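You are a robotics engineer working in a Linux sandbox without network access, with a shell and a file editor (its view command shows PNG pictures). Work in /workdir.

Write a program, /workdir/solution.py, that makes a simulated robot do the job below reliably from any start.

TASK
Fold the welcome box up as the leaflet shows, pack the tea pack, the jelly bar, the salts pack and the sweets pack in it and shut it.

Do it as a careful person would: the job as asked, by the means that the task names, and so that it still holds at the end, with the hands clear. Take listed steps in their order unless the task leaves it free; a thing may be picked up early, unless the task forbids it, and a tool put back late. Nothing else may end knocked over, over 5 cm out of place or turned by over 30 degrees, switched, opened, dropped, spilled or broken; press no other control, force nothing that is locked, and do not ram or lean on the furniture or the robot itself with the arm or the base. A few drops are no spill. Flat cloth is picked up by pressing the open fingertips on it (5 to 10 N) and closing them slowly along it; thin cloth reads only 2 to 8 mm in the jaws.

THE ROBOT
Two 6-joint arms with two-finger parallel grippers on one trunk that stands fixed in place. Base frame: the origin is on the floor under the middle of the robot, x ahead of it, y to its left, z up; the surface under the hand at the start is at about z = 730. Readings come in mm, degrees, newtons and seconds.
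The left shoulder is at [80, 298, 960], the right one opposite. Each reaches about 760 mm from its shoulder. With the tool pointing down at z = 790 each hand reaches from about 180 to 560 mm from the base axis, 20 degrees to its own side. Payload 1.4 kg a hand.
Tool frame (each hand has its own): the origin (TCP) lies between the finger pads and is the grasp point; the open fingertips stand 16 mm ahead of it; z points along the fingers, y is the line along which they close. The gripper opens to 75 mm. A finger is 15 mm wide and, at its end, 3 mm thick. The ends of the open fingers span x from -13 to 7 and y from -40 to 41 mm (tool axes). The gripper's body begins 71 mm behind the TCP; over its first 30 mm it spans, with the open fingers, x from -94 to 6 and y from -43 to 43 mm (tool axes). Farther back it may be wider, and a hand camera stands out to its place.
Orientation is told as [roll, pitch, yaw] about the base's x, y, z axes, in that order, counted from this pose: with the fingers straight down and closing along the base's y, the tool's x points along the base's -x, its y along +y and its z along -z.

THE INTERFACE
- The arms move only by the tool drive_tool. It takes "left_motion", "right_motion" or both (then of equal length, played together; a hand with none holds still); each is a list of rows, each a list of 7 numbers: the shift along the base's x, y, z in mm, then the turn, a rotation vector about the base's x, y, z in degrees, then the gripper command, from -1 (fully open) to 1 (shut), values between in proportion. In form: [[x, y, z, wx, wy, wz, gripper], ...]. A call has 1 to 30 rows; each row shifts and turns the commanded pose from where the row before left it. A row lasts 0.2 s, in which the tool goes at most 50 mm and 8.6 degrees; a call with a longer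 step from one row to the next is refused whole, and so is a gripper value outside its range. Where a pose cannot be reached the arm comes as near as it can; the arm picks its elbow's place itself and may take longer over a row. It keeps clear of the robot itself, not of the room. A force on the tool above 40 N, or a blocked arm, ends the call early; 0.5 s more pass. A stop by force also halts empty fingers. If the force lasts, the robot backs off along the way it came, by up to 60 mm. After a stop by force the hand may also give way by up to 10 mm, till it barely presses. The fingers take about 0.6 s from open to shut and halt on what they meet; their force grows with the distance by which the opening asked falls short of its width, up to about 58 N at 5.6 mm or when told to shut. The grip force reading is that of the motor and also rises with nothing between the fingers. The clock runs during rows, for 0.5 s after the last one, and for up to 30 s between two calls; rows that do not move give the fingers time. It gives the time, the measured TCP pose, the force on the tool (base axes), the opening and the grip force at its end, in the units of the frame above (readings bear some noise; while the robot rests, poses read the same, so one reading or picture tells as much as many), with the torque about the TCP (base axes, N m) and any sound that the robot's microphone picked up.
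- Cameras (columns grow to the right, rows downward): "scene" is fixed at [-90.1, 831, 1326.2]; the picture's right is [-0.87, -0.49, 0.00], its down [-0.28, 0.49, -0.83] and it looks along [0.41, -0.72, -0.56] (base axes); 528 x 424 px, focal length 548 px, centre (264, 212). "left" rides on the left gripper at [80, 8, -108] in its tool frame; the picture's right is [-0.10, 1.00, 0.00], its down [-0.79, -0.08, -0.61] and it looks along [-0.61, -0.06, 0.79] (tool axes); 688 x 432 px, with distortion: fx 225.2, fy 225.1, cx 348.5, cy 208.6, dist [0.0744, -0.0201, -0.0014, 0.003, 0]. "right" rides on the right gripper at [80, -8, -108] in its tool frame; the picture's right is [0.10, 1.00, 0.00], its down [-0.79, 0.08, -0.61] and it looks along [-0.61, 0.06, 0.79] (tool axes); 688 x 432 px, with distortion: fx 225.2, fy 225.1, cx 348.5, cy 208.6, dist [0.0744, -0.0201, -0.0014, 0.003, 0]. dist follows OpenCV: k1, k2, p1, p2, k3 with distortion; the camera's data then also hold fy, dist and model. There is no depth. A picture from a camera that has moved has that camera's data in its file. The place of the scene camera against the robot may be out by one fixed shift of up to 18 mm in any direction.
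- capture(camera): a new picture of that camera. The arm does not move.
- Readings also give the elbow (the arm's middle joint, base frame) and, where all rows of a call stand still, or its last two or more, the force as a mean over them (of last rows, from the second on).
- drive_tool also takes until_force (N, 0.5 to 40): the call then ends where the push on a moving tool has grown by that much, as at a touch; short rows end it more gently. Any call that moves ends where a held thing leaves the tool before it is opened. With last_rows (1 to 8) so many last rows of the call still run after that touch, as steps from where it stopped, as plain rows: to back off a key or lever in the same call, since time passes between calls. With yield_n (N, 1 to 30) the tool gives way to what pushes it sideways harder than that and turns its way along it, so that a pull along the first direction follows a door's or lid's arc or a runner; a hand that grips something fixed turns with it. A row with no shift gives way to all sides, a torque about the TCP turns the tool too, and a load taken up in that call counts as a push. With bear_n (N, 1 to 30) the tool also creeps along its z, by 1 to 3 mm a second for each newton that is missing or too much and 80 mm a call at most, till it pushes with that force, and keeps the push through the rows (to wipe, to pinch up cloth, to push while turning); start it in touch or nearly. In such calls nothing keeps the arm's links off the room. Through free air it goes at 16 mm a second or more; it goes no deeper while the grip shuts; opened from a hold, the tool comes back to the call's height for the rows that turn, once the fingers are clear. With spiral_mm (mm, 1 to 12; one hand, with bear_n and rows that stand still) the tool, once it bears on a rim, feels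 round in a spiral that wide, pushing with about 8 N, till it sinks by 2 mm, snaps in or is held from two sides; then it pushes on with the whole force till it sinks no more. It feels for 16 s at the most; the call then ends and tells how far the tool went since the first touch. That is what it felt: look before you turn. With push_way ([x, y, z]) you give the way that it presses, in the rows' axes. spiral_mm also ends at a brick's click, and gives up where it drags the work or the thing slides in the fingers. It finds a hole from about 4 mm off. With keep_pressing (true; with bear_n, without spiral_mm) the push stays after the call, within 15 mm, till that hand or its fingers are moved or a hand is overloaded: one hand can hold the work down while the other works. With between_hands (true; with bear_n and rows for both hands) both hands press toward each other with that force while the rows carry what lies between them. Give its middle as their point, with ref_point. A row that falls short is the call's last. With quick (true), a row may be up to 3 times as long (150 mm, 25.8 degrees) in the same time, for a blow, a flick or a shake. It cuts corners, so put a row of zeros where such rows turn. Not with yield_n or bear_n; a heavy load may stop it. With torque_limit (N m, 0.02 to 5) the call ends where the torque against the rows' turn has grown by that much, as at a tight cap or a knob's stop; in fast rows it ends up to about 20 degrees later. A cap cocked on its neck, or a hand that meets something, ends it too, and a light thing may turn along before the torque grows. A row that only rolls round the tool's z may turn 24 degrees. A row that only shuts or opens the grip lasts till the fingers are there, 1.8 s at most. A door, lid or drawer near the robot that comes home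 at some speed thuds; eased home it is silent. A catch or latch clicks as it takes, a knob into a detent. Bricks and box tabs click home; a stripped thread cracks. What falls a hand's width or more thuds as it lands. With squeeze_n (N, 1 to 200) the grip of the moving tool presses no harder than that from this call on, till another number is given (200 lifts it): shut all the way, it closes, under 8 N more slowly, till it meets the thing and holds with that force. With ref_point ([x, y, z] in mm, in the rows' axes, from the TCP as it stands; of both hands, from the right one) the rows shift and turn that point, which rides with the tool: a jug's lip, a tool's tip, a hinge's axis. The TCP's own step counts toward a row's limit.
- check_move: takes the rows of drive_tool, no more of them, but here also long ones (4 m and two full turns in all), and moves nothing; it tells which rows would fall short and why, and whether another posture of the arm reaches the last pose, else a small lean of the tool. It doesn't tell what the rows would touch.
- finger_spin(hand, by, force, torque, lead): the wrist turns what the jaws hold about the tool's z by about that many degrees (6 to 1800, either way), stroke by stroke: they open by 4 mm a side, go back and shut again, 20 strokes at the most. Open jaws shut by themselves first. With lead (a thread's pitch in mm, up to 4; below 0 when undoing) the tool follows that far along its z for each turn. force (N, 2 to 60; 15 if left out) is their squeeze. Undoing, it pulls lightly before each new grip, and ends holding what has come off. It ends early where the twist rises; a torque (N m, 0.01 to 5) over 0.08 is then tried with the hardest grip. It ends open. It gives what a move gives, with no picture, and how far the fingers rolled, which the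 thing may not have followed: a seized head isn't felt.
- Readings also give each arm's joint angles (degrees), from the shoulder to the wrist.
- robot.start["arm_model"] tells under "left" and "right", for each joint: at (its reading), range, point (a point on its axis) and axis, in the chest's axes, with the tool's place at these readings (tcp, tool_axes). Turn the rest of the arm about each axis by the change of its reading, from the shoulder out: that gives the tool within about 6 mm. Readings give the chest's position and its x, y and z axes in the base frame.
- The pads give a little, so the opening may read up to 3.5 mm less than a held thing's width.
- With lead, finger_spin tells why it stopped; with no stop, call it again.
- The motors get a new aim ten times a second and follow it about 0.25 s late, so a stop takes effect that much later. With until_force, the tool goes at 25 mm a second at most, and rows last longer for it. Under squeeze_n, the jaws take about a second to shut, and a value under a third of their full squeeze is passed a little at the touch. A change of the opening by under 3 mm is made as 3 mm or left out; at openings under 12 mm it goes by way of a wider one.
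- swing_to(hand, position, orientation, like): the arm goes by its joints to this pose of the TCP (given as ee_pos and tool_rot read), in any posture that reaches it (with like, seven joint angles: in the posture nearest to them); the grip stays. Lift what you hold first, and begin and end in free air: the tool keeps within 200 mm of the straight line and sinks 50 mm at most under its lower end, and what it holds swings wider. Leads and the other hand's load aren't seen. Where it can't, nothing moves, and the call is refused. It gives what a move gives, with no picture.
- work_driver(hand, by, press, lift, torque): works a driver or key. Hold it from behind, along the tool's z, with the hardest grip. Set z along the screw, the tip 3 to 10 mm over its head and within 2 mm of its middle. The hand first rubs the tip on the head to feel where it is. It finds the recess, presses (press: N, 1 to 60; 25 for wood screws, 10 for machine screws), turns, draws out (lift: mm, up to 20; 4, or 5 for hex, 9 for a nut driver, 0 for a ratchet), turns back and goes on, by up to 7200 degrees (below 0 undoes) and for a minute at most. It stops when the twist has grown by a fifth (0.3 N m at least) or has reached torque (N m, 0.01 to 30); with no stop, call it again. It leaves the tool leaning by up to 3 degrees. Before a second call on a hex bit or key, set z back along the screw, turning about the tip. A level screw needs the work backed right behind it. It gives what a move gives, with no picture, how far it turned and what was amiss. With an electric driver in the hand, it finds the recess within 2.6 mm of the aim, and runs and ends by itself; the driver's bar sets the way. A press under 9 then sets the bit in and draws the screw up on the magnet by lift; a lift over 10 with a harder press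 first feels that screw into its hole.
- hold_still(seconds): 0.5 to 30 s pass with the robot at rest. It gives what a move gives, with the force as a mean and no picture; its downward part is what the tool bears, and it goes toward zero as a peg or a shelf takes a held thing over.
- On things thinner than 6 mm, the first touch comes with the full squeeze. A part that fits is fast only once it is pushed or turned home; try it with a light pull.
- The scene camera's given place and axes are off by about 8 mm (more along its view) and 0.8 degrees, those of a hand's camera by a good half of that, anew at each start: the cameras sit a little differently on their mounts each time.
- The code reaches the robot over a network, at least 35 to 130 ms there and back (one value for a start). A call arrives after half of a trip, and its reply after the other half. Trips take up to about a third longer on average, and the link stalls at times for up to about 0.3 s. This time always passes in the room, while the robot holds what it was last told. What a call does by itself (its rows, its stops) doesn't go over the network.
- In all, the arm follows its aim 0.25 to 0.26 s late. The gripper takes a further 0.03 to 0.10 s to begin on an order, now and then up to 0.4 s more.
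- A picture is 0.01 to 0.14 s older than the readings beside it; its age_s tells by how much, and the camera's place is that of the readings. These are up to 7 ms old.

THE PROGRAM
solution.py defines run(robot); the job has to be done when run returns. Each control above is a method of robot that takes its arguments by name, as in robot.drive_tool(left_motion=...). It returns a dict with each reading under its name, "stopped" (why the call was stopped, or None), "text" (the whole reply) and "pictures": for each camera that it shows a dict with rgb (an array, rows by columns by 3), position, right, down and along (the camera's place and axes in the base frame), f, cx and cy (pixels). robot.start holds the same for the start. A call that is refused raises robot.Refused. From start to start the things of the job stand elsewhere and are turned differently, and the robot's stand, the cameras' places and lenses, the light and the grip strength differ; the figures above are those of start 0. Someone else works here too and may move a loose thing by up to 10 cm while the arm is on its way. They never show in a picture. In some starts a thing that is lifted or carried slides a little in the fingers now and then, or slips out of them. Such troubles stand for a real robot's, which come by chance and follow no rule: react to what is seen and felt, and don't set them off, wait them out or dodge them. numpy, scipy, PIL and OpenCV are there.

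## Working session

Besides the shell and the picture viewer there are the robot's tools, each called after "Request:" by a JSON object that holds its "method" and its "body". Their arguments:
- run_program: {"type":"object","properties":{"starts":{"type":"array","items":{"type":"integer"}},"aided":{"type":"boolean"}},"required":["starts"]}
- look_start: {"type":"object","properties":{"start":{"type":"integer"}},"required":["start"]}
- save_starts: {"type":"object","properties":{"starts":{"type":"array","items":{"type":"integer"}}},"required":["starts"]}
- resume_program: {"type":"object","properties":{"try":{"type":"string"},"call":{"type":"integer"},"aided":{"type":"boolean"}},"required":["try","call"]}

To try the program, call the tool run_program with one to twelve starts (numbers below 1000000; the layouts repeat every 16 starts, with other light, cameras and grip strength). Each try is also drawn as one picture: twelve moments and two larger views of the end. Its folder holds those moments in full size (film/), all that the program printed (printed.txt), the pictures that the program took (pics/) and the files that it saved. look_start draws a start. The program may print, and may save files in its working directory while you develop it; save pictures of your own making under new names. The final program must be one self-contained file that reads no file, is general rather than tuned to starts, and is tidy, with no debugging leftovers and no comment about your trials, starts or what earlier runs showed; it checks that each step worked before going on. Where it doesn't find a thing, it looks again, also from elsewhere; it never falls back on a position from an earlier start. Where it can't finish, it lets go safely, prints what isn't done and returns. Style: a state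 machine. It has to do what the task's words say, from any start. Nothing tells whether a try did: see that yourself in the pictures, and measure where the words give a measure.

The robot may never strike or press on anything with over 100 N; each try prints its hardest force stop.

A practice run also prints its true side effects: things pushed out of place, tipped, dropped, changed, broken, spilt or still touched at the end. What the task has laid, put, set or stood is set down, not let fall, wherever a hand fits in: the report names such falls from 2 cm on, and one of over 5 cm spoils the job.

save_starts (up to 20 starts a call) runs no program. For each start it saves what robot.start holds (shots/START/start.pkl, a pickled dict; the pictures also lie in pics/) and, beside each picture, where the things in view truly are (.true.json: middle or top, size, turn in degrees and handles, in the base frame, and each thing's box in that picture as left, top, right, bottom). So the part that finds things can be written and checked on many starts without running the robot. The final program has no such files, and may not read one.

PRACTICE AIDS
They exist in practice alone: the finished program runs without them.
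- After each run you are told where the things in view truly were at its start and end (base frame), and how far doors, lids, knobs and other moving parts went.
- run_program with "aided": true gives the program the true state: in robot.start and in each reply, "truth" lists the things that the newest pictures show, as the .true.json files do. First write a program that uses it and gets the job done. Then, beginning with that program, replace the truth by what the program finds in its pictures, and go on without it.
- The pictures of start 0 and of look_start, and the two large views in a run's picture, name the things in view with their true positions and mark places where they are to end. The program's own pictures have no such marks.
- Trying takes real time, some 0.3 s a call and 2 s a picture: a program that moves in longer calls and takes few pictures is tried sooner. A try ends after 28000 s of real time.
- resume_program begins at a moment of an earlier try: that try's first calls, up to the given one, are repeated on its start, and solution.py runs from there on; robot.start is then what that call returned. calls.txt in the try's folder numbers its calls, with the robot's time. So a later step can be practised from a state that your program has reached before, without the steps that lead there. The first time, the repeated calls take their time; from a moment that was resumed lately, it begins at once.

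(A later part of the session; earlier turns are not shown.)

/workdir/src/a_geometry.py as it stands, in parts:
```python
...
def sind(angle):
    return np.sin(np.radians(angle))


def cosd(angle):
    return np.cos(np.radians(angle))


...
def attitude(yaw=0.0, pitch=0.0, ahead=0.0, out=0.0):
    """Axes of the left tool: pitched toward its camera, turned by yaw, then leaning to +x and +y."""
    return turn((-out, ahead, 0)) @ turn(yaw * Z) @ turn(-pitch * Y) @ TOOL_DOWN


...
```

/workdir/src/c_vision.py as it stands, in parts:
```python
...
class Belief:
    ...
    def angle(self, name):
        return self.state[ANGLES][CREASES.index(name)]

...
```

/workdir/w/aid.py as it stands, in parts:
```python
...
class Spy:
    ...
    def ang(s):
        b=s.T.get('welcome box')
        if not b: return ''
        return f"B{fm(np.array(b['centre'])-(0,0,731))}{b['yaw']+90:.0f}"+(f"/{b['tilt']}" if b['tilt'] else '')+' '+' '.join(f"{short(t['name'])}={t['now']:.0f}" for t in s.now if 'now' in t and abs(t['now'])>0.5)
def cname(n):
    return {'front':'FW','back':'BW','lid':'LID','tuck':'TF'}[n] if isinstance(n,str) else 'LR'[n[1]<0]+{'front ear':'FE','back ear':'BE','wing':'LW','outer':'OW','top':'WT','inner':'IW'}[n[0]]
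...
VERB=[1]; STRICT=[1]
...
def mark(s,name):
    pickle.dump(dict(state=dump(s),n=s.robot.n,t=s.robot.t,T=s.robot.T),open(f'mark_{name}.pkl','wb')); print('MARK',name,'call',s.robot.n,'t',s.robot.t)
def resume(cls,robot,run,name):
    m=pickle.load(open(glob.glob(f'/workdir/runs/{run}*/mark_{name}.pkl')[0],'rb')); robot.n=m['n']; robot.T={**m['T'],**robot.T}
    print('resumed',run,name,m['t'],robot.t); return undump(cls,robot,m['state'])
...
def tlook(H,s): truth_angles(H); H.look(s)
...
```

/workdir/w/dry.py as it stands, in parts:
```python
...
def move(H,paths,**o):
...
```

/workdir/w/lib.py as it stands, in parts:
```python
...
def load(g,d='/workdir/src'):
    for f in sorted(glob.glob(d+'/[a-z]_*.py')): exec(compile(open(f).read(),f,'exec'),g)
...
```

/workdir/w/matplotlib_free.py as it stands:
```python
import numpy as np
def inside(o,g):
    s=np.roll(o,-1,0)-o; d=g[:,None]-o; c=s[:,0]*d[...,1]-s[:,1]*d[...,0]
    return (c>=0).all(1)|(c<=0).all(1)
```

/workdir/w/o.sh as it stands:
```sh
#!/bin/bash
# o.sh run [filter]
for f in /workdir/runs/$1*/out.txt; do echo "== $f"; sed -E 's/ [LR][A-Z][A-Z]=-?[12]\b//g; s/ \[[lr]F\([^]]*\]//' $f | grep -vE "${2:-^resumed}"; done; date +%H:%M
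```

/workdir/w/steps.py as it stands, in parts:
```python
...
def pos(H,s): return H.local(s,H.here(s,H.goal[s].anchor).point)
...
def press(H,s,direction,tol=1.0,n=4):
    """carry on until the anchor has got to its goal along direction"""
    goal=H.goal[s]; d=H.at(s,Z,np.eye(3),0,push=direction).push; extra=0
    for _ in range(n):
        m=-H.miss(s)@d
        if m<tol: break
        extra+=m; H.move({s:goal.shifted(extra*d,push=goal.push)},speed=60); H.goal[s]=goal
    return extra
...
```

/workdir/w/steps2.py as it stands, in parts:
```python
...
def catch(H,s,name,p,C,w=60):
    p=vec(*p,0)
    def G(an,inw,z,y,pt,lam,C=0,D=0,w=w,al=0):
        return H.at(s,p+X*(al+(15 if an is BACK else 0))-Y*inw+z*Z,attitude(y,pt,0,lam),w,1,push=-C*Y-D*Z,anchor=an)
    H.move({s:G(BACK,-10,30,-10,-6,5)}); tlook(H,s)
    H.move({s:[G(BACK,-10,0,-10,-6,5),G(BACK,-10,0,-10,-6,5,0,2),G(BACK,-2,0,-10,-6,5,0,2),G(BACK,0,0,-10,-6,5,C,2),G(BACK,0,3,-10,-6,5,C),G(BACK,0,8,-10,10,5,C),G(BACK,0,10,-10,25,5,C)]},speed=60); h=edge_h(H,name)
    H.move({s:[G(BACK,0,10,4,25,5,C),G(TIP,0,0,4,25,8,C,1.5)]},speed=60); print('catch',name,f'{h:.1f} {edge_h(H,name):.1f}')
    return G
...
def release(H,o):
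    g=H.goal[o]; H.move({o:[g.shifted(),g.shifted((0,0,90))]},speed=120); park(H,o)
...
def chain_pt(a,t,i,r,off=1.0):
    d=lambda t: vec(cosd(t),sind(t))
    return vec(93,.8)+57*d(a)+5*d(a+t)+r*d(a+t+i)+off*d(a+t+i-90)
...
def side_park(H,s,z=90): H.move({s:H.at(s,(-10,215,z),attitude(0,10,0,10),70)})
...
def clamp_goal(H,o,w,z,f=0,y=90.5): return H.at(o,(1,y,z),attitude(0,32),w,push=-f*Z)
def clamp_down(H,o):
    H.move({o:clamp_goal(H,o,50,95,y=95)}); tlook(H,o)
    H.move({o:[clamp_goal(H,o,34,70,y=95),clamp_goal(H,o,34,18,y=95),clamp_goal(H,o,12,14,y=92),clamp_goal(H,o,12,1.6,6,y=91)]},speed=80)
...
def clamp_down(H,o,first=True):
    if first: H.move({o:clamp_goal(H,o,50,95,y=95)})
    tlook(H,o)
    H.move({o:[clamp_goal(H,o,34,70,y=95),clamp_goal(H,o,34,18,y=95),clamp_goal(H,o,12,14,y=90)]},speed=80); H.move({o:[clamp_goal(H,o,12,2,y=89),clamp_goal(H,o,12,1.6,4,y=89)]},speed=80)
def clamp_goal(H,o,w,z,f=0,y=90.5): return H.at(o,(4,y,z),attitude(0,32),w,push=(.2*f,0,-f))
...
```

View /workdir/w/leaf.png

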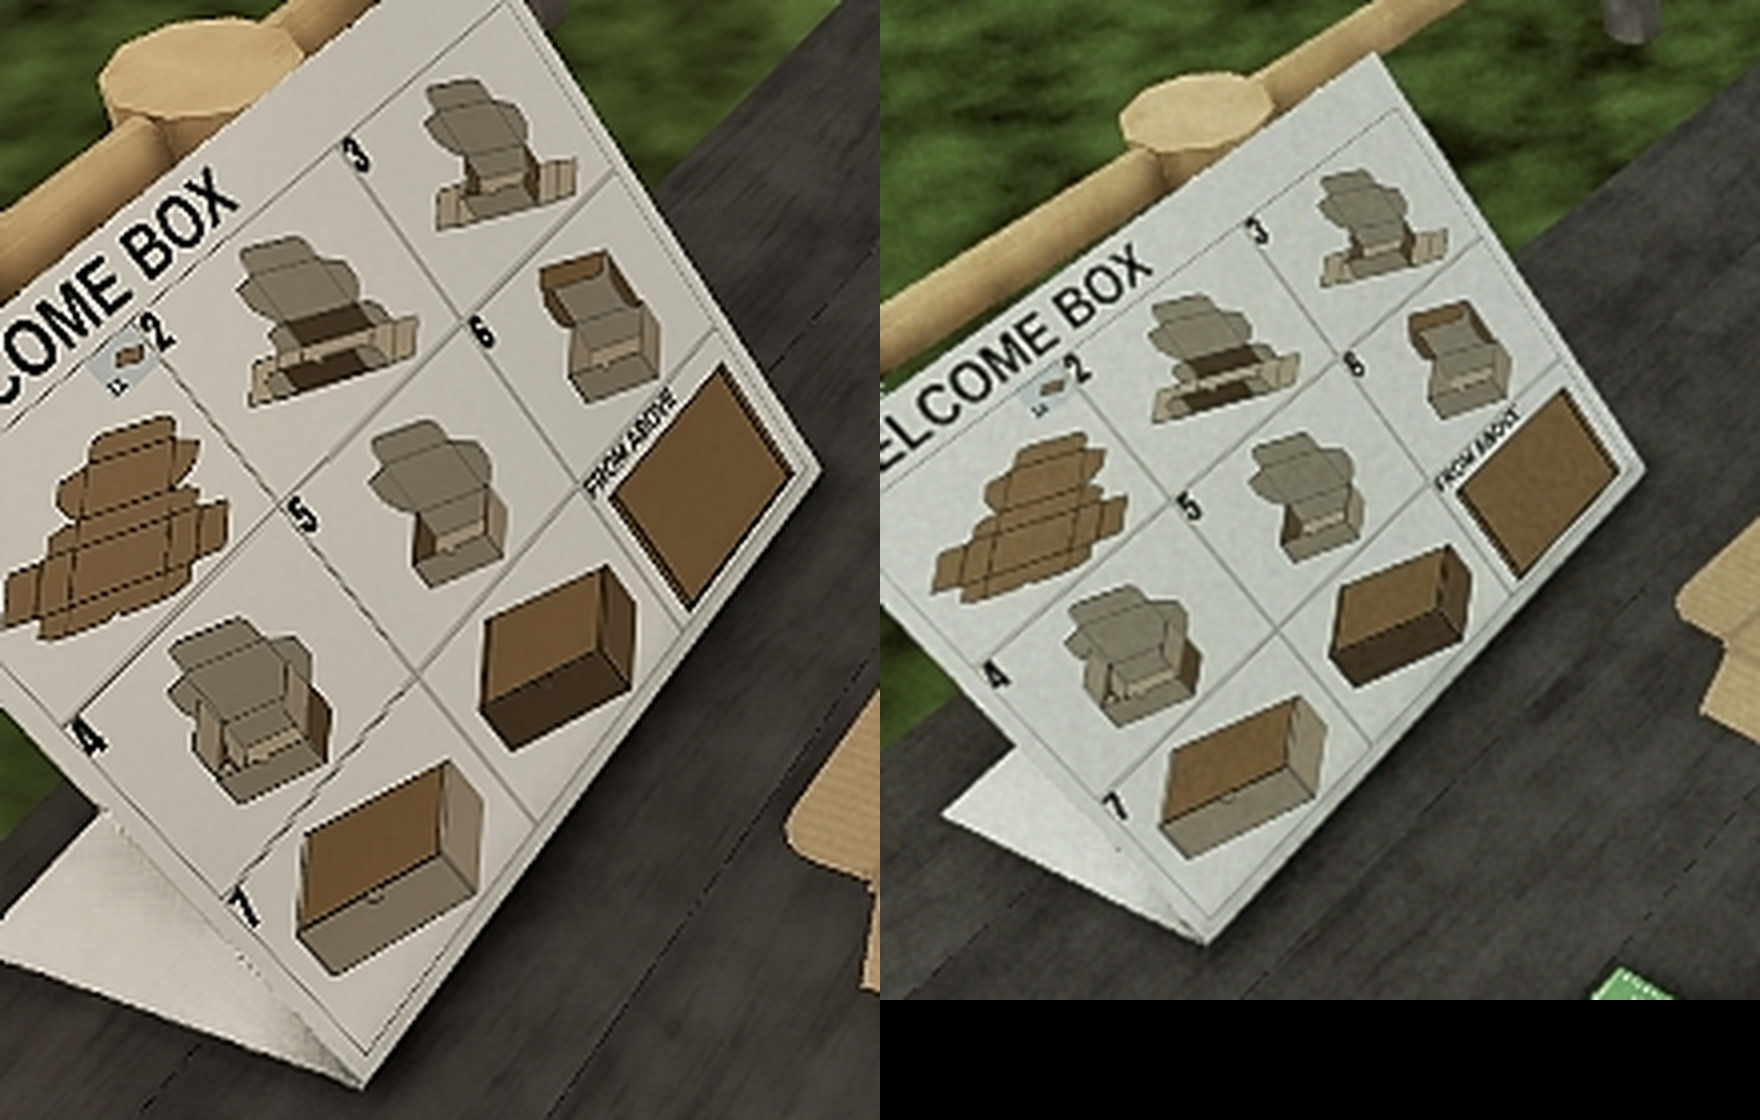

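```bash
cd /workdir; w/o.sh 053 | cut -c1-210; ls runs/053*; python - <<'E'
import pickle,glob
m=pickle.load(open(glob.glob('/workdir/runs/053*/mark_p.pkl')[0],'rb'))
for k,v in m['T'].items(): print(v)
E
```

```text
== /workdir/runs/053_start13/out.txt
162  look l 139/236 d (-1 -3 -2) P (374 -4 731 -6) FW~69 BW~58 LFE~81 LBE~82 LOW~35 RFE~80 RBE~82 RLW~-18 ROW~37 | B(376 -5 0)-7 LFE=81 LBE=81 LOW=35 FW=69 BW=58
163 l(3 93 14) e(-1 3 0) F(-1 0 0) w11.5 B(376 -5 0)-7 LOW=35 LFE=81 LBE=81 BW=58 FW=69
164 l(3 92 2) e(-1 3 1) F(-2 0 6) w11.5 B(376 -6 0)-7 LBE=81 LFE=81 BW=58 FW=69
165 r(188 43 173) e(-3 2 0) F(2 0 1) B(376 -6 0)-7 LBE=81 LFE=81 BW=58 FW=69 RLW=-18
166 r(50 46 216) e(5 -2 -3) F(1 0 1) B(375 -6 0)-8 LBE=81 LFE=81 TF=5 LID=5 BW=88 RLW=-18
167 r(45 45 217) e(6 -1 -2) F(2 0 1) B(375 -6 1)-8 LBE=81 LFE=81 TF=6 LID=7 BW=87 RLW=-18
168 l(4 92 3) e(1 2 1) F(1 -1 1) w1.7 B(375 -2 0)-9 LBE=90 LOW=8 LFE=89 TF=5 BW=87 LID=6 RLW=-18
169 l(3 91 1) e(-1 1 -1) F(-2 2 10) w1.7 B(375 -2 0)-9 LBE=90 LOW=8 LFE=89 TF=4 BW=88 LID=6 RLW=-18
170 r(-9 120 247) e(1 0 -3) F(2 1 1) B(375 -2 0)-9 LBE=90 LOW=8 LFE=89 BW=88 FW=69 TF=1
pulled B(375 -2 0)-9 LBE=90 LOW=8 LFE=89 BW=88 FW=69 TF=1
171 r(-8 62 110) e(-1 -2 0) F(0 0 -1) B(375 -2 0)-9 LBE=90 LOW=8 LFE=89 RFE=80 BW=88 FW=69 RLW=-18
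172  look r 106/172 d (0 -4 1) P (374 -4 731 -6) FW~69 BW~90 LFE~89 LBE~90 LOW~8 RFE~80 RBE~82 RLW~-18 ROW~37 | B(375 -2 0)-9 LBE=90 LOW=8 LFE=89 RFE=80 BW=88 FW=69 RLW=-18
173 r(-8 59 25) e(1 1 3) F(0 -1 1) B(375 -2 0)-9 LBE=90 RFE=80 LOW=8 LFE=89 FW=69 ROW=32 RBE=82 BW=88
174 r(-5 62 3) e(-3 -2 1) F(-4 0 17) B(375 -2 0)-9 LBE=90 LOW=8 RFE=80 LFE=89 ROW=32 FW=69 RBE=82 BW=88
175 r(-6 62 2) e(-1 -2 0) F(-3 -1 16) w51.6 B(375 -2 0)-9 LBE=90 RFE=80 LOW=8 LFE=90 ROW=31 FW=87 RBE=82 BW=88
176 l(3 92 1) e(-1 1 -1) F(-1 -1 10) w1.7 B(375 -2 0)-9 LBE=90 RFE=80 LOW=8 LFE=90 ROW=31 FW=87 RBE=82 BW=88
177 l(3 92 1) e(-1 1 -1) F(-2 0 12) w1.7 B(375 -2 0)-9 LBE=90 RFE=80 LOW=8 LFE=90 ROW=31 FW=87 RBE=82 BW=88
178 r(-13 60 106) e(-2 0 -4) F(1 0 0) w69.8 B(376 -2 0)-8 LBE=90 LOW=8 LFE=90 RFE=80 BW=88 FW=85 RLW=-18
pushed B(376 -2 0)-8 LBE=90 LOW=8 LFE=90 RFE=80 BW=88 FW=85 RLW=-18
179 r(-20 190 113) e(0 0 -2) F(1 0 0) w69.8 B(376 -2 0)-8 LBE=90 LOW=8 LFE=90 BW=88 FW=85 RLW=-18
180 r(-11 214 89) e(-1 2 -1) F(1 0 1) w69.8 B(376 -2 0)-8 LBE=90 LOW=8 LFE=90 BW=88 FW=85 RLW=-18
MARK b call 180 t 323.2
181  look r 139/261 d (3 0 3) P (375 -4 731 -6) FW~85 BW~90 LFE~90 LBE~90 LOW~8 RFE~80 RBE~82 RLW~-18 ROW~37 | B(376 -2 0)-8 LBE=90 LOW=8 LFE=90 BW=88 FW=85
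182 r(0 208 47) e(0 -1 -1) F(0 0 0) B(376 -2 0)-8 LBE=90 LOW=8 LFE=90 BW=88 FW=85
183 r(0 192 45) e(0 -1 -1) F(0 -1 0) B(376 -2 0)-8 LBE=90 LOW=8 LFE=90 ROW=27 BW=88 FW=85
184 r(-16 119 100) e(-1 0 0) F(1 0 -1) w47.5 B(376 -2 0)-8 LBE=90 LOW=8 RIW=4 LFE=90 RWT=4 ROW=72 RFE=86 RLW=-18
185 r(-17 59 97) e(-2 2 1) F(0 -1 2) w50.6 B(376 -2 0)-8 LBE=90 RIW=14 LOW=8 LFE=90 RWT=26 RFE=90 ROW=90 RLW=-18 RBE=90
186 r(-18 50 86) e(-3 1 0) F(0 -1 0) w53.5 B(376 -2 0)-8 RIW=14 LBE=90 RWT=45 LOW=8 LFE=90 RFE=91 ROW=90 RBE=90 RLW=-18
187 r(-18 46 75) e(-3 0 0) F(0 0 1) w59.8 B(376 -2 0)-8 RWT=61 RIW=13 LBE=90 LOW=8 LFE=90 RFE=92 ROW=90 RBE=90
188 r(-19 49 60) e(-4 -2 -2) F(-1 0 2) w52.6 B(376 -2 0)-8 RWT=78 RIW=18 LBE=90 LOW=8 RFE=92 ROW=86 LFE=90 RBE=89
189 r(-18 52 50) e(-3 -1 -1) F(1 1 2) w45.6 B(376 -2 0)-8 RWT=67 RIW=46 LBE=90 RFE=90 LOW=8 ROW=86 LFE=90 RBE=89
190 r(-18 60 39) e(-4 -3 -2) F(1 1 2) w38.6 B(376 -2 0)-8 RWT=60 RIW=76 RFE=89 ROW=87 LBE=90 LOW=8 LFE=90 RBE=89
191 r(-18 73 28) e(-4 -9 -3) F(0 1 0) w30.7 B(376 -2 0)-8 RFE=89 ROW=89 RIW=91 RWT=75 LBE=90 LOW=8 LFE=90 RBE=89
192 r(-18 79 24) e(-4 -6 -1) F(0 1 0) w21.8 B(376 -2 0)-8 RFE=90 ROW=89 RIW=100 RWT=75 LBE=90 LOW=8 LFE=90 RBE=90
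193 r(-16 81 23) e(-1 0 1) F(0 1 0) w13.9 B(376 -2 0)-8 RFE=90 RIW=102 ROW=90 RWT=74 LBE=90 LOW=8 LFE=90 RBE=90
194 r(-15 86 24) e(0 4 3) F(1 2 1) w5.5 B(376 -2 0)-8 RFE=90 RIW=108 ROW=90 RWT=72 LBE=90 LOW=8 LFE=90 RBE=90
pinched B(376 -2 0)-8 RFE=90 RIW=108 ROW=90 RWT=72 LBE=90 LOW=8 LFE=90 RBE=90
MARK p call 194 t 343.6
195 r(-16 87 23) e(0 3 2) F(0 1 1) w23.8 B(376 -2 0)-8 RFE=89 ROW=89 RIW=100 RWT=68 LBE=90 LOW=8 LFE=90 RBE=89
196 r(-17 90 98) e(-2 0 -2) F(0 0 -1) w23.5 B(376 -3 0)-8 LBE=90 LOW=8 LFE=90 RIW=59 RWT=41 RFE=82 RLW=-18 ROW=50
197  look r 91/214 d (-2 -1 0) P (375 -4 731 -7) FW~85 BW~90 LFE~90 LBE~90 LOW~8 RFE~82 RBE~82 RLW~-18 ROW~51 RWT~41 RIW~59 | B(376 -3 0)-8 LBE=90 LOW=8 LFE=90 RIW=59 RWT=41 RFE=82 RLW=-18 ROW=50
rest B(376 -3 0)-8 LBE=90 LOW=8 LFE=90 RIW=59 RWT=41 RFE=82 RLW=-18 ROW=50
MARK s2 call 197 t 346.5
13:50
calls.txt
film
film.png
mark_b.pkl
mark_p.pkl
mark_s2.pkl
o162.jpg
o172.jpg
o181.jpg
o197.jpg
out.txt
p162.pkl
p172.pkl
p181.pkl
p197.pkl
pics
printed.txt
solution.py
{'name': 'welcome box', 'centre': [376.0, -2.0, 731.0], 'size': [186.0, 112.0, 2.0], 'yaw': -98.0, 'tilt': 0, 'foot_top_z': [730.0, 732.0]}
{'name': 'tea pack', 'centre': [453.0, 377.0, 738.0], 'size': [68.0, 42.0, 17.0], 'yaw': -11.0, 'tilt': 0, 'foot_top_z': [730.0, 747.0]}
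{'name': 'welcome box inside', 'top': [380.0, -3.0, 732.0], 'size': [147.0, 86.0], 'yaw': -98.0}
{'name': 'jelly bar', 'centre': [342.0, 379.0, 738.0], 'size': [72.0, 30.0, 17.0], 'yaw': -78.0, 'tilt': 0, 'foot_top_z': [730.0, 747.0]}
{'name': 'salts pack', 'centre': [350.0, -344.0, 738.0], 'size': [62.0, 40.0, 17.0], 'yaw': 119.0, 'tilt': 0, 'foot_top_z': [730.0, 747.0]}
{'name': 'sweets pack', 'centre': [513.0, -325.0, 738.0], 'size': [56.0, 36.0, 17.0], 'yaw': 50.0, 'tilt': 0, 'foot_top_z': [730.0, 747.0]}
{'name': 'welcome box left front ear', 'centre': [355.0, 93.0, 761.0], 'handles': [[374.0, 90.0, 759.0]], 'moves': 'turns', 'axis': [0.12, -0.02, -0.99], 'pivot': [330.0, 96.0, 760.0], 'now': 89.7, 'shut_open': [90.0, 0.0]}
{'name': 'welcome box left wall top', 'centre': [398.0, 148.0, 740.0], 'moves': 'turns', 'axis': [0.99, -0.14, 0.0], 'pivot': [398.0, 146.0, 739.0], 'now': 0.8, 'shut_open': [90.0, 0.0]}
{'name': 'welcome box left back ear', 'centre': [421.0, 83.0, 759.0], 'handles': [[402.0, 86.0, 756.0]], 'moves': 'turns', 'axis': [0.04, -0.01, 1.0], 'pivot': [446.0, 79.0, 760.0], 'now': 89.9, 'shut_open': [90.0, 0.0]}
{'name': 'welcome box left inner wall', 'centre': [402.0, 178.0, 745.0], 'handles': [[405.0, 198.0, 748.0]], 'moves': 'turns', 'axis': [0.99, -0.14, 0.0], 'pivot': [398.0, 150.0, 740.0], 'now': 0.9, 'shut_open': [90.0, 0.0]}
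{'name': 'welcome box left outer wall', 'centre': [394.0, 118.0, 735.0], 'moves': 'turns', 'axis': [0.99, -0.14, 0.0], 'pivot': [390.0, 90.0, 731.0], 'now': 8.4, 'shut_open': [90.0, 0.0]}
{'name': 'welcome box right inner wall', 'centre': [364.0, -91.0, 761.0], 'handles': [[364.0, -91.0, 741.0]], 'moves': 'turns', 'axis': [-0.99, 0.14, 0.0], 'pivot': [364.0, -91.0, 790.0], 'now': 108.3, 'shut_open': [90.0, 0.0]}
{'name': 'welcome box left lid wing', 'centre': [450.0, 94.0, 845.0], 'handles': [[453.0, 114.0, 856.0]], 'moves': 'turns', 'axis': [0.02, 0.0, 1.0], 'pivot': [447.0, 73.0, 842.0], 'now': -0.3, 'shut_open': [90.0, 0.0]}
{'name': 'welcome box right wall top', 'centre': [363.0, -93.0, 789.0], 'moves': 'turns', 'axis': [-0.99, 0.14, 0.0], 'pivot': [363.0, -95.0, 788.0], 'now': 71.9, 'shut_open': [90.0, 0.0]}
{'name': 'welcome box front wall', 'centre': [318.0, 7.0, 759.0], 'moves': 'turns', 'axis': [0.15, 0.99, 0.0], 'pivot': [320.0, 6.0, 731.0], 'now': 84.8, 'shut_open': [90.0, 0.0]}
{'name': 'welcome box back wall', 'centre': [432.0, -10.0, 760.0], 'moves': 'turns', 'axis': [-0.15, -0.99, 0.0], 'pivot': [431.0, -10.0, 731.0], 'now': 87.7, 'shut_open': [90.0, 0.0]}
{'name': 'welcome box tuck flap', 'centre': [435.0, -11.0, 923.0], 'handles': [[435.0, -11.0, 941.0]], 'moves': 'turns', 'axis': [-0.15, -0.99, 0.0], 'pivot': [435.0, -11.0, 898.0], 'now': 1.4, 'shut_open': [90.0, 0.0]}
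{'name': 'welcome box lid', 'centre': [434.0, -11.0, 843.0], 'moves': 'turns', 'axis': [-0.15, -0.99, 0.0], 'pivot': [433.0, -11.0, 788.0], 'now': 1.2, 'shut_open': [90.0, 0.0]}
{'name': 'welcome box right lid wing', 'centre': [426.0, -116.0, 844.0], 'handles': [[429.0, -135.0, 856.0]], 'moves': 'turns', 'axis': [-0.02, 0.0, -1.0], 'pivot': [422.0, -95.0, 842.0], 'now': -18.1, 'shut_open': [90.0, 0.0]}
{'name': 'welcome box right front ear', 'centre': [329.0, -88.0, 761.0], 'handles': [[348.0, -91.0, 759.0]], 'moves': 'turns', 'axis': [-0.12, 0.02, 0.99], 'pivot': [305.0, -84.0, 760.0], 'now': 89.5, 'shut_open': [90.0, 0.0]}
{'name': 'welcome box right outer wall', 'centre': [363.0, -95.0, 760.0], 'moves': 'turns', 'axis': [-0.99, 0.14, 0.0], 'pivot': [363.0, -95.0, 731.0], 'now': 89.8, 'shut_open': [90.0, 0.0]}
{'name': 'welcome box right back ear', 'centre': [396.0, -97.0, 759.0], 'handles': [[376.0, -95.0, 756.0]], 'moves': 'turns', 'axis': [-0.04, 0.01, -1.0], 'pivot': [420.0, -101.0, 760.0], 'now': 89.5, 'shut_open': [90.0, 0.0]}
```

```bash
cd /workdir; cat > solution.py <<'E'
import sys; sys.path.insert(0,'/workdir/w')
from steps2 import *
@main
def run(robot,st):
    H=resume(Hands,robot,'053_start13','p'); VERB[0]=1; s=RIGHT; STRICT[0]=0
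    G=lambda w,z=23,f=0: H.at(s,vec(-15,90.5,z),attitude(0,25,0,0),w,push=(.2*f,0,-f))
    H.move({s:G(0)},rest=4,squeeze_n=8)
    for f in (10,16,22): H.move({s:G(0,f=f)},speed=60,rest=1)
    H.move({LEFT:clamp_goal(H,LEFT,10,1.6,10)},rest=2)
    H.move({s:G(0,z=15,f=14)},speed=60,rest=3,squeeze_n=14)
    for f in (22,28,33): H.move({s:G(0,z=15,f=f)},speed=60,rest=1)
    H.move({s:G(0,z=15)},speed=80); H.move({s:G(14,z=15)},rest=2)
E
```

```text
(no output)
```

Request:
{"method": "resume_program", "body": {"try": "053_start13", "call": 194, "aided": true}}

```text
start 13: the program ran to its end; ended at 359 s after 11 calls; force stops 0; side effects: welcome box is still touched; welcome box left front ear is still touched; welcome box left back ear is still touched; welcome box left side is still touched; picture: runs/054_start13/film.png
truly, at the start (base frame, mm): welcome box middle [361.0, -5.0, 731.0], turned -91.0 degrees; tea pack middle [442.0, 287.0, 738.0], turned -10.0 degrees; welcome box inside top [365.0, -6.0, 732.0], turned -91.0 degrees; jelly bar middle [342.0, 247.0, 738.0], turned -78.0 degrees; salts pack middle [350.0, -344.0, 738.0], turned 119.0 degrees; sweets pack middle [513.0, -325.0, 738.0], turned 50.0 degrees; welcome box right wall top middle [358.0, -158.0, 731.0], turned to 0.0 degrees (shut 90.0, open 0.0); welcome box right outer wall middle [359.0, -127.0, 731.0], turned to -0.0 degrees (shut 90.0, open 0.0); welcome box right inner wall middle [358.0, -189.0, 731.0], turned to 0.0 degrees (shut 90.0, open 0.0); welcome box right back ear middle [442.0, -122.0, 731.0], turned to 0.0 degrees (shut 90.0, open 0.0); welcome box right front ear middle [276.0, -120.0, 731.0], turned to -0.0 degrees (shut 90.0, open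 0.0); welcome box left front ear middle [280.0, 111.0, 731.0], turned to -0.0 degrees (shut 90.0, open 0.0); welcome box left outer wall middle [363.0, 116.0, 731.0], turned to -0.0 degrees (shut 90.0, open 0.0); welcome box left wall top middle [363.0, 147.0, 731.0], turned to 0.0 degrees (shut 90.0, open 0.0); welcome box left inner wall middle [364.0, 178.0, 731.0], turned to 0.0 degrees (shut 90.0, open 0.0); welcome box back wall middle [445.0, -7.0, 731.0], turned to -0.0 degrees (shut 90.0, open 0.0)
truly, at the end (base frame, mm): welcome box middle [376.0, -3.0, 731.0], turned -98.0 degrees; tea pack middle [453.0, 377.0, 738.0], turned -11.0 degrees; welcome box inside top [380.0, -3.0, 732.0], turned -98.0 degrees; jelly bar middle [342.0, 379.0, 738.0], turned -78.0 degrees; salts pack middle [350.0, -344.0, 738.0], turned 119.0 degrees; sweets pack middle [513.0, -325.0, 738.0], turned 50.0 degrees; welcome box right front ear middle [329.0, -88.0, 761.0], turned to 89.5 degrees (shut 90.0, open 0.0); welcome box right outer wall middle [363.0, -95.0, 760.0], turned to 89.6 degrees (shut 90.0, open 0.0); welcome box right inner wall middle [364.0, -90.0, 761.0], turned to 102.2 degrees (shut 90.0, open 0.0); welcome box left back ear middle [422.0, 83.0, 759.0], turned to 88.5 degrees (shut 90.0, open 0.0); welcome box right wall top middle [364.0, -93.0, 789.0], turned to 76.9 degrees (shut 90.0, open 0.0); welcome box left outer wall middle [394.0, 118.0, 732.0], turned to 1.4 degrees (shut 90.0, open 0.0); welcome box left front ear middle [355.0, 93.0, 761.0], turned to 87.8 degrees (shut 90.0, open 0.0); welcome box right back ear middle [396.0, -98.0, 759.0], turned to 89.5 degrees (shut 90.0, open 0.0); welcome box left wall top middle [398.0, 148.0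, 732.0], turned to 0.8 degrees (shut 90.0, open 0.0); welcome box left inner wall middle [402.0, 178.0, 734.0], turned to 0.8 degrees (shut 90.0, open 0.0)
truly, parts that move: welcome box right wall top turns from 90 (shut) to 0 (open) degrees: 0 at the start, 0 to 79 on the way, 76.9 at the end; welcome box right outer wall turns from 90 (shut) to 0 (open) degrees: -0 at the start, -0 to 90.4 on the way, 89.6 at the end; welcome box right inner wall turns from 90 (shut) to 0 (open) degrees: 0 at the start, 0 to 108.5 on the way, 102.2 at the end; welcome box right back ear turns from 90 (shut) to 0 (open) degrees: 0 at the start, 0 to 90 on the way, 89.5 at the end; welcome box right front ear turns from 90 (shut) to 0 (open) degrees: -0 at the start, -0 to 92.5 on the way, 89.5 at the end; welcome box left front ear turns from 90 (shut) to 0 (open) degrees: -0 at the start, -0 to 90 on the way, 87.8 at the end; welcome box left outer wall turns from 90 (shut) to 0 (open) degrees: -0 at the start, -0 to 35.2 on the way, 1.4 at the end; welcome box left wall top turns from 90 (shut) to 0 (open) degrees: 0 at the start, 0 to 1.1 on the way, 0.8 at the end
```

```bash
cd /workdir; w/o.sh 054 | cut -c1-210
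```

```text
== /workdir/runs/054_start13/out.txt
195 r(-15 86 24) e(0 4 1) F(0 2 -1) w6.2 B(376 -2 0)-8 RFE=90 RIW=108 ROW=90 RWT=72 LBE=90 LOW=8 LFE=90 RBE=90
196 r(-15 87 23) e(0 4 0) F(0 2 8) w6.2 B(376 -2 0)-8 RFE=90 RIW=108 ROW=90 RWT=72 LBE=90 LOW=8 LFE=90 RBE=90
197 r(-15 87 22) e(0 3 -1) F(-2 1 11) w6.2 B(376 -3 0)-8 RFE=90 RIW=108 ROW=90 RWT=73 LBE=90 LOW=8 LFE=90 RBE=90
198 r(-15 88 13) e(0 2 -10) F(-1 4 9) w6.2 B(376 -3 0)-8 ROW=90 RIW=106 RFE=90 LBE=90 LOW=8 RWT=74 LFE=90 RBE=90
199 l(4 89 1) e(0 -1 0) F(1 -1 8) w9.1 B(376 -3 0)-8 ROW=90 RIW=105 RFE=90 LBE=89 RWT=75 LFE=88 RBE=90
200 r(-15 87 12) e(1 3 -3) F(-1 1 9) w6.0 B(377 -3 0)-8 ROW=90 RIW=105 RFE=90 LBE=89 RWT=75 LFE=88 RBE=90
201 r(-14 88 11) e(1 3 -4) F(-3 2 18) w6.2 B(377 -3 0)-8 ROW=90 RIW=104 RFE=90 LBE=89 RWT=76 LFE=88 RBE=90
202 r(-14 88 6) e(1 2 -9) F(-1 2 18) w6.2 B(377 -3 0)-8 ROW=90 RIW=102 RFE=90 LBE=89 RWT=78 LFE=88 RBE=90
203 r(-15 89 3) e(1 1 -12) F(-3 3 20) w6.0 B(377 -3 0)-8 ROW=90 RIW=101 RFE=90 LBE=89 LFE=88 RWT=79 RBE=90
204 r(-13 86 11) e(2 4 -4) F(3 2 -3) w6.5 B(376 -3 3)-8/2 ROW=90 RIW=102 RFE=90 LBE=89 LOW=3 LFE=88 RWT=78 RBE=90
205 r(-16 89 12) e(-1 2 -3) F(0 0 0) w14.4 B(376 -3 0)-8 RFE=90 ROW=90 RIW=102 LBE=88 RWT=77 LFE=88 RBE=90
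13:56
```

```bash
cd /workdir; cat runs/043_start13/solution.py; w/o.sh 043_start13 | cut -c1-200 | tail -42; cat w/dry.py; cat w/t13.py
```

```text
import sys; sys.path.insert(0,'/workdir/w')
from steps2 import *
@main
def run(robot,st):
    H=resume(Hands,robot,'033_start13','f2'); VERB[0]=0
    drag(H,360,0,0); print(H.robot.ang()); park(H,RIGHT)
    hold_in(H,LEFT); ear(H,RIGHT,1); ear(H,RIGHT,-1); park(H,RIGHT)
    release(H,LEFT); hold_in(H,RIGHT); tlook(H,LEFT); ear(H,LEFT,1); ear(H,LEFT,-1); mark(H,'e4')
    side_park(H,LEFT); raise_side(H,LEFT); side_park(H,LEFT,130)
    release(H,RIGHT); hold_in(H,LEFT,out=0); raise_side(H,RIGHT); mark(H,'r2'); VERB[0]=1
    g=H.goal[LEFT]; H.move({LEFT:[g.shifted(),g.shifted((0,0,100))]},speed=120)
    brace(H,LEFT); mark(H,'b'); roll_side(H,RIGHT); mark(H,'s2')
== /workdir/runs/043_start13/out.txt
drag miss ['(3 0 2)', '(2 2 0)'] B(379 -4 0)-8 RFE=10 RBE=11
drag miss ['(-1 0 2)', '(1 1 0)'] B(376 -3 0)-7 RFE=10 RBE=11
B(376 -6 0)-7 RFE=10 RLW=-18 RBE=11
ear RBE extra 0 peak [146.1, 81.8, 59.8] rest B(376 -6 0)-7 FW=82 RBE=82 BW=60 RFE=10
ear RFE extra 0 peak [142.9, 71.7, 59.8] rest B(376 -6 0)-7 FW=72 RFE=80 BW=60 RBE=82
ear LBE extra 0 peak [145.1, 71.7, 57.2] rest B(376 -6 0)-7 FW=72 RFE=80 RBE=82 LBE=81 BW=58
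ear LFE extra 0 peak [144.6, 68.6, 57.7] rest B(376 -6 0)-7 FW=69 RFE=80 LFE=81 RBE=82 BW=58 LBE=81
MARK e4 call 131 t 237.9
catch LIW 8.2 6.6
rest B(376 -6 0)-7 FW=69 RFE=80 LOW=35 RBE=82 BW=58 LFE=81 LBE=81
catch RIW 6.2 6.0
rest B(376 -5 0)-7 FW=69 LFE=81 LOW=35 ROW=37 LBE=81 BW=58 RFE=80
MARK r2 call 157 t 283.1
158 l(-16 29 100) e(0 2 -1) F(0 0 0) B(376 -5 0)-7 ROW=36 RFE=80 FW=69 LFE=81 RBE=82 LBE=81 BW=58 LOW=35
159 l(-2 95 88) e(-1 2 3) F(1 -1 0) B(376 -5 0)-7 LFE=81 LBE=81 ROW=36 LOW=35 RFE=80
160  look l 160/211 d (0 -1 0) P (375 -4 731 -6) FW~69 BW~58 LFE~81 LBE~81 LOW~36 RFE~80 RBE~82 RLW~-18 ROW~37 | B(376 -5 0)-7 LFE=81 LBE=81 ROW=36 LOW=35 RFE=80
161 l(-1 94 65) e(-1 1 3) F(0 0 0) B(376 -5 0)-7 LFE=81 LOW=35 LBE=81 ROW=36 RFE=80 RBE=82
162 l(0 93 63) e(-1 1 4) F(0 1 1) B(376 -5 0)-7 LFE=81 LOW=35 LBE=81 ROW=36 RFE=80
163 l(-5 96 60) e(-4 4 3) F(-1 2 4) B(376 -6 0)-7 LFE=81 LOW=35 LBE=77 ROW=36 RFE=80
164 l(-5 97 57) e(-4 5 2) F(1 0 5) w61.9 B(376 -7 0)-8 LFE=78 LOW=35 LBE=72 ROW=36 RFE=80
165 l(-4 99 54) e(-3 6 2) F(1 1 6) w49.4 B(376 -7 0)-8 LFE=75 LOW=35 LBE=69 ROW=36 RFE=80
166 l(-3 99 48) e(-2 6 0) F(0 0 4) w38.4 B(366 -11 5)-11/3 LFE=70 LBE=61 LOW=16 ROW=33 RBE=82 RFE=81
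167 l(-3 100 42) e(-2 7 -3) F(0 1 7) w32.4 B(365 -11 6)-10/3 LBE=61 LFE=70 LOW=4 ROW=32 RBE=82 RFE=87
MARK b call 167 t 295.2
168 r(-14 221 46) e(0 -1 1) F(-1 0 0) B(365 -11 5)-10/3 LBE=61 LFE=70 LOW=3 ROW=32 FW=91
169 r(-15 187 53) e(0 1 0) F(1 0 0) B(365 -11 5)-10/3 LBE=61 LFE=70 LOW=3 ROW=32 RBE=82
170 r(-18 91 107) e(-3 0 -1) F(0 0 -1) B(365 -11 6)-10/4 RIW=3 RWT=4 LBE=61 LFE=70 LOW=4 ROW=90 RFE=90 RBE=89
171 r(-18 71 104) e(-3 0 0) F(-1 -1 1) w10.1 B(365 -11 6)-10/4 RIW=14 RWT=19 LBE=61 LFE=70 LOW=4 ROW=90 RFE=90 RBE=92
172 r(-17 61 90) e(-2 -5 -5) F(0 -3 2) w25.2 B(365 -11 1)-10/1 RIW=13 RWT=42 LBE=59 LFE=68 ROW=90 RFE=90 RBE=96
173 r(-17 46 90) e(-2 2 6) F(-1 -3 8) w44.9 B(365 -11 0)-10 RIW=43 RWT=44 LBE=58 LFE=68 ROW=90 RFE=90 RBE=96
174 r(-13 32 86) e(3 11 15) F(-2 -1 7) w54.7 B(365 -11 0)-10 RIW=81 RWT=28 LBE=58 LFE=68 ROW=90 RBE=93 RFE=90
175 r(-12 28 75) e(5 13 17) F(-4 0 10) w54.7 B(365 -11 0)-10 RIW=90 RWT=24 LBE=58 LFE=68 ROW=90 RBE=92 RFE=90
176 r(-9 31 63) e(8 16 18) F(-2 1 10) w47.3 B(365 -11 0)-10 RIW=94 RWT=21 LBE=58 LFE=68 ROW=90 RBE=92 RFE=90 FW=92
Trouble jam []
13:56
"""offline check of reach and clearance: replaces Hands.move"""
import sys; sys.path.insert(0,'/workdir/w')
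import aid
from aid import *
from scipy.spatial import ConvexHull
from matplotlib_free import inside
def parts(w):
    P={}
    for s in(1,-1):
        P[f'tip{s}']=[(x,s*(w/2+t),z) for xs,T,z in(((6.5,-8.5),3,14.5),((6.5,-18),7,-.5)) for x in xs for t in(0,T)]
        P[f'fin{s}']=[(x,s*(w/2+t),z) for xs,T,z in(((6.5,-18),7,-.5),((6.5,-55),22,-60),((6.5,-55),22,-71)) for x in xs for t in(0,T)]
        P[f'web{s}']=[(x,s*(w/2+t),z) for x,z in((-38,-30),(-94,-66),(-94,-71),(-38,-71)) for t in(0,8)]
    P['stalk']=[(x+a,b,z+a) for x,z in((-14,-140),(75,-125)) for a in(-5,5) for b in(-6,6)]+[(-14,0,-130)]
    P['body']=[(x,y,z) for x in(6,-94) for y in(-43,43) for z in(-71,-101)]
    P['cam']=[(80+x,y,-108+z) for x in(-15,15) for y in(-24,24) for z in(-15,15)]
    P['wrist']=[(-44+32*cosd(a),32*sind(a),z) for a in range(0,360,45) for z in(-101,-210)]
    return {k:np.array(v,float) for k,v in P.items()}
GRID={}
for n,(_,_,_,o) in PANELS.items():
    o=np.array(o,float); g=np.mgrid[o[:,0].min():o[:,0].max():4,o[:,1].min():o[:,1].max():4].reshape(2,-1).T
    e=np.vstack([np.linspace(a,b,int(np.linalg.norm(b-a)/2)+2) for a,b in zip(o,np.roll(o,-1,0))])
    g=np.vstack([g[inside(o,g)],e]); GRID[n]=np.c_[g,np.zeros(len(g))]
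_eq={}
def eqs(w):
    w=round(w)
    if w not in _eq: _eq[w]={k:(ConvexHull(v).equations,v) for k,v in parts(w).items()}
    return _eq[w]
IGN=set(); TOL=[2]; QUIET=[0]; WORST=[]
def clash(H,tcp,fr,w):
    out={}; F=H.belief.frames
    for k,(E,v) in eqs(w).items():
        z=(tcp+v@fr.T)[:,2].min()-730
        if z<(-2 if k[:3]=="tip" else TOL[0]+4): out[k[:3]+'/table']=z
        for n,g in GRID.items():
            if n in IGN and k[:3] in('tip','fin','web'): continue
            if k[:3]=='tip' and abs(F[n][0][2,2])>.99 and (g[0]@F[n][0].T+F[n][1])[2]<736: continue
            p=(g@F[n][0].T+F[n][1]-tcp)@fr
            p=p[(np.abs(p-v.mean(0))<np.ptp(v,axis=0)/2+8).all(1)]
            if len(p):
                d=(p@E[:,:3].T+E[:,3]).max(1).min()
                if d<TOL[0]: kk=k[:3]+'/'+(cname(n) if n!='base' else 'base'); out[kk]=min(d,out.get(kk,99))
    return out
def axis(tcp,fr): return tcp+np.array([(-44,0,z) for z in(-85,-130,-170,-210)])@fr.T
def segs(H,s,j,g):
    a=H.arms[s]; _,_,ax,pv=a.chain(j); j=j+np.cross(ax,g.point-pv)@g.push/STIFFNESS
    tcp,fr,ax,pv=a.chain(j); wc=pv[5]+ax[5]*((pv[4]-pv[5])@ax[5]); d=ax[4]*np.sign(ax[4]@(wc-pv[2])); L=lambda a,b: np.linspace(a,b,8)
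    return dict(motor=L(wc,wc+60*d),axis=L(wc,tcp+fr@vec(-44,0,-86)),body=L(tcp+fr@vec(-94,0,-86),tcp+fr@vec(6,0,-86)),fore=L(pv[2],pv[3]),cam=L(tcp+fr@vec(0,0,-130),tcp+fr@vec(80,0,-108)))
def move(H,paths,**o):
    paths={s:p if isinstance(p,list) else [p] for s,p in paths.items()}; line=sys._getframe(1); msg=''
    for s,path in paths.items():
        a=H.goal[s]; arm=H.arms[s]; bad={}
        for i,b in enumerate(path):
            rv=turn_vector(b.frame@a.frame.T); n=int(max(np.linalg.norm(b.tcp-a.tcp)/10,np.linalg.norm(rv)/6,abs(b.width-a.width)/15))+1
            for k in np.arange(1,n+1)/n:
                tcp,fr=a.tcp+(b.tcp-a.tcp)*k,turn(rv*k)@a.frame
                arm.joints,m=arm.solve(tcp,fr,arm.joints)
                c=clash(H,tcp,fr,a.width+(b.width-a.width)*k)
                _,_,ax,pv=arm.chain(arm.joints); wc=pv[5]+ax[5]*((pv[4]-pv[5])@ax[5]); d=ax[4]*np.sign(ax[4]@(wc-pv[2])); mo=wc+np.outer([20,45,62],d); F=H.belief.frames
                for pn in('lid','tuck',('wing',1),('wing',-1)):
                    dd=np.linalg.norm((GRID[pn]@F[pn][0].T+F[pn][1])[:,None]-mo,axis=2).min()-36
                    if dd<TOL[0]: c['motor/'+cname(pn)]=dd
                mg=np.minimum(arm.joints-arm.limits[:,0],arm.limits[:,1]-arm.joints)
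                if m>1: c['REACH%d'%mg.argmin()]=-m
                elif mg.min()<5: c['margin%d'%mg.argmin()]=mg.min()
                cam=tcp+fr@vec(80,0,-108)
                if cam[2]<860 and cam[0]<192: c['cam/trunk']=cam[0]-192
                if len(paths)==1:
                    A,B=segs(H,s,arm.joints,b),segs(H,-s,H.arms[-s].joints,H.goal[-s])
                    for p in A:
                        for q in B:
                            d=np.linalg.norm(A[p][:,None]-B[q],axis=2).min()-(72 if 'motor' in(p,q) or 'fore' in(p,q) else 50 if 'cam' in(p,q) else 92)
                            if d<TOL[0]: c[f'ARM{p}/{q}']=d
                for kk,v in c.items():
                    if v<bad.get(kk,(1e9,))[0]: bad[kk]=(v,i+k)
            a=b
        H.goal[s]=a; arm.told_width=arm.width=a.width
        if bad: msg+=' '+NAME[s][0]+': '+' '.join(f'{k}={v:.0f}@{i:.1f}' for k,(v,i) in bad.items())
        WORST.extend((k,v) for k,(v,i) in bad.items())
    if msg and not QUIET[0]: print(f'  {line.f_code.co_name}:{line.f_lineno}{msg}')
    return True
class Fake:
    n=0; now=[]; T={}
    def ang(s): return ''
    def hold_still(s,**k): return None
Hands.move=move; Hands.look=lambda s,side: None; Hands.settle=lambda *a,**k: None; Hands.note=lambda s,r: r; Hands.miss=lambda s,side: np.zeros(3)
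aid.mark=mark=lambda *a: None; aid.truth_place=lambda *a: None
def world(x=360,y=0,yaw=0,**ang):
    m=pickle.load(open('/workdir/runs/035_start13/mark_e.pkl','rb')); H=undump(Hands,Fake(),m['state'])
    H.belief.state[:48]=0; H.belief.place[:]=x,y,730.8,yaw; H.belief.state[ANGLES]=0; angles(H,**ang)
    for s in SIDES:
        g=H.goal[s]=H.at(s,(-10,215,130),attitude(0,10,0,10),60); H.arms[s].joints=H.arms[s].solve(g.tcp,g.frame,H.arms[s].zero)[0]
    return H
def angles(H,**ang):
    k={cname(n):n for n in CREASES}
    for n,v in ang.items():
        for nn in([n] if n in k else ['L'+n,'R'+n]): H.belief.state[ANGLES][CREASES.index(k[nn])]=v
def ignore(*names):
    IGN.clear(); IGN.update(n for n in CREASES if cname(n) in names or cname(n)[1:] in names)
from dry import *; from steps2 import *
TOL[0]=8; H=world(376,-6,-7,FW=69,BW=58,FE=81,BE=82,OW=35); ignore('ROW','RIW','RWT','FE','BE','FW','LOW')
side_park(H,RIGHT); clamp_down(H,LEFT); pull_back(H,RIGHT); print('90'); angles(H,BW=90); push_front(H,RIGHT); angles(H,FW=90);H.move({RIGHT:H.at(RIGHT,(-20,190,115),attitude(-90,10),70)});side_park(H,RIGHT); roll_side(H,RIGHT,a0=32)
```

```bash
cd /workdir; cat >> w/steps2.py <<'E'
def pull_back(H,s,top=95):
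    a0=H.belief.angle('back')
    def A(a,up=0): return H.at(s,vec(56+219*cosd(a),45,219*sind(a)+up),attitude(0,np.interp(a,[50,95],[34,18])),0,anchor=vec(6.5,0,-8))
    H.move({s:[H.at(s,(0,130,250),attitude(0,20),0),A(80,45),A(a0-6,50),A(a0-6)]})
    H.move({s:[A(a) for a in np.linspace(a0,top,4)]},speed=130,rest=1); press(H,s,-X,2,2)
    H.move({-s:clamp_goal(H,-s,0,1.6,1)},rest=6,squeeze_n=4); H.move({-s:clamp_goal(H,-s,0,1.6,12)})
    H.move({s:[A(84),A(84,50),H.at(s,(-10,120,250),attitude(0,20),75)]}); print('pulled',H.robot.ang())
def push_front(H,s,y=60,F=15,x=-2,to=54.5):
    R=attitude(-90,22,0,0); A=lambda x,z,w,f=0: H.at(s,(x,y,z),R,w,1,push=(.2*f,0,-f))
    H.move({s:A(x-6,110,75)}); tlook(H,s)
    H.move({s:A(x-6,22,75)},speed=110); H.move({s:[A(x,0,75),A(x,1.6,75,F)]},speed=80)
    for _ in range(2):
        x=pos(H,s)[0]; w=H.arms[s].width
        if x-w>-to-2: break
        H.move({s:A(x,1.6,x+to,F)},speed=20,rest=2)
    H.move({-s:H.goal[-s]},rest=2,squeeze_n=200); H.move({-s:clamp_goal(H,-s,0,1.6,16)})
    H.move({s:[A(x,1.6,x+to),A(x-4,8,70),A(x-4,110,70)]},speed=120); print('pushed',H.robot.ang())
def raise_side(H,s,x=-15,r=48,top=85):
    G=catch(H,s,cname(('inner',s)),(x,209),4.5,w=70)
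    H.move({s:[G(TIP,0,3,0,25,28,3.5),G(TIP,6,5,0,25,54,2)]},speed=70); H.move({s:[G(TIP,45,6,0,25,54,1)]},speed=70)
    def A(a,f=0,out=0):
        t=vec(0,-sind(a),cosd(a)); return H.at(s,vec(x,93+r*cosd(a)+out,r*sind(a))-1.5*t,attitude(0,25,0,np.interp(a,[25,90],[54,30])),70,1,push=f*t)
    H.move({s:[A(a,.5+a/50) for a in np.linspace(15,top,5)]},speed=70,rest=2)
    H.move({s:[A(55),A(35),A(30,0,60)]},speed=110); tlook(H,s); print('rest',H.robot.ang())
def roll_side(H,s,x=-15,a0=36):
    def A(p,lean,w,f=(0,0),pitch=25,x=x): return H.at(s,vec(x,*p),attitude(0,pitch,0,lean),w,-1,push=(0,*f))
    def K(a,t,i,lean,w=None,f=0,r=45,y=94.5,inw=0):
        p=chain_pt(a,t,i,r)
        if w is None: w=(y-p[0])/cosd(lean)
        return A(p,lean,w,f*vec(cosd(a+t+i+90),sind(a+t+i+90))-(inw,0))
    H.move({s:[A((207,85),55,70,pitch=15,x=0),A((207,48),58,0,pitch=15,x=0)]})
    H.move({s:[A(chain_pt(a0,0,0,45,14),58,0,pitch=20,x=0)]},speed=100)
    H.move({s:[K(a0+15,0,0,52,0,.3,38),K(68,2,2,40,0,.6,38),K(74,2,2,34,48,.6,40)]},speed=70)
    H.move({s:[K(88,5,4,32,48,1),K(91,12,10,30,48,2),K(91,28,12,26,50,2.5)]},speed=70)
    for k in ((91,45,12,24,None,2.3,45,101),(90,60,12,28,None,2.5,40,98),(90,74,12,28,None,3,32,94.5,.7),(90,86,12,26,None,3.7,25,94.5,1),(90,94,14,24,None,4,25,94.5,1),(90,90,35,14,None,3.5,28,94.5,.5),(90,90,55,5,None,2.5,32),(90,90,72,0,None,1.5,36),(90,90,84,0,None,1,38)):
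        H.move({s:K(*k)},speed=50)
    G=lambda w,z=19: H.at(s,vec(x,90.5,z),attitude(0,25,0,0),w)
    H.move({s:G(0)},rest=4); print('pinched',H.robot.ang()); mark(H,'p')
    H.move({s:G(24)},rest=2); H.move({s:G(24,100)},speed=100); tlook(H,s); print('rest',H.robot.ang())
E
cat > solution.py <<'E'
import sys; sys.path.insert(0,'/workdir/w')
from steps2 import *
@main
def run(robot,st):
    H=resume(Hands,robot,'043_start13','e4'); VERB[0]=1
    side_park(H,LEFT,110); release(H,RIGHT)
    clamp_down(H,LEFT); pull_back(H,RIGHT); push_front(H,RIGHT)
    H.move({RIGHT:H.at(RIGHT,(-20,190,115),attitude(-90,10),70)}); side_park(H,RIGHT); mark(H,'b'); raise_side(H,RIGHT); mark(H,'r'); roll_side(H,RIGHT,a0=40); mark(H,'s2')
E
```

```text
(no output)
```

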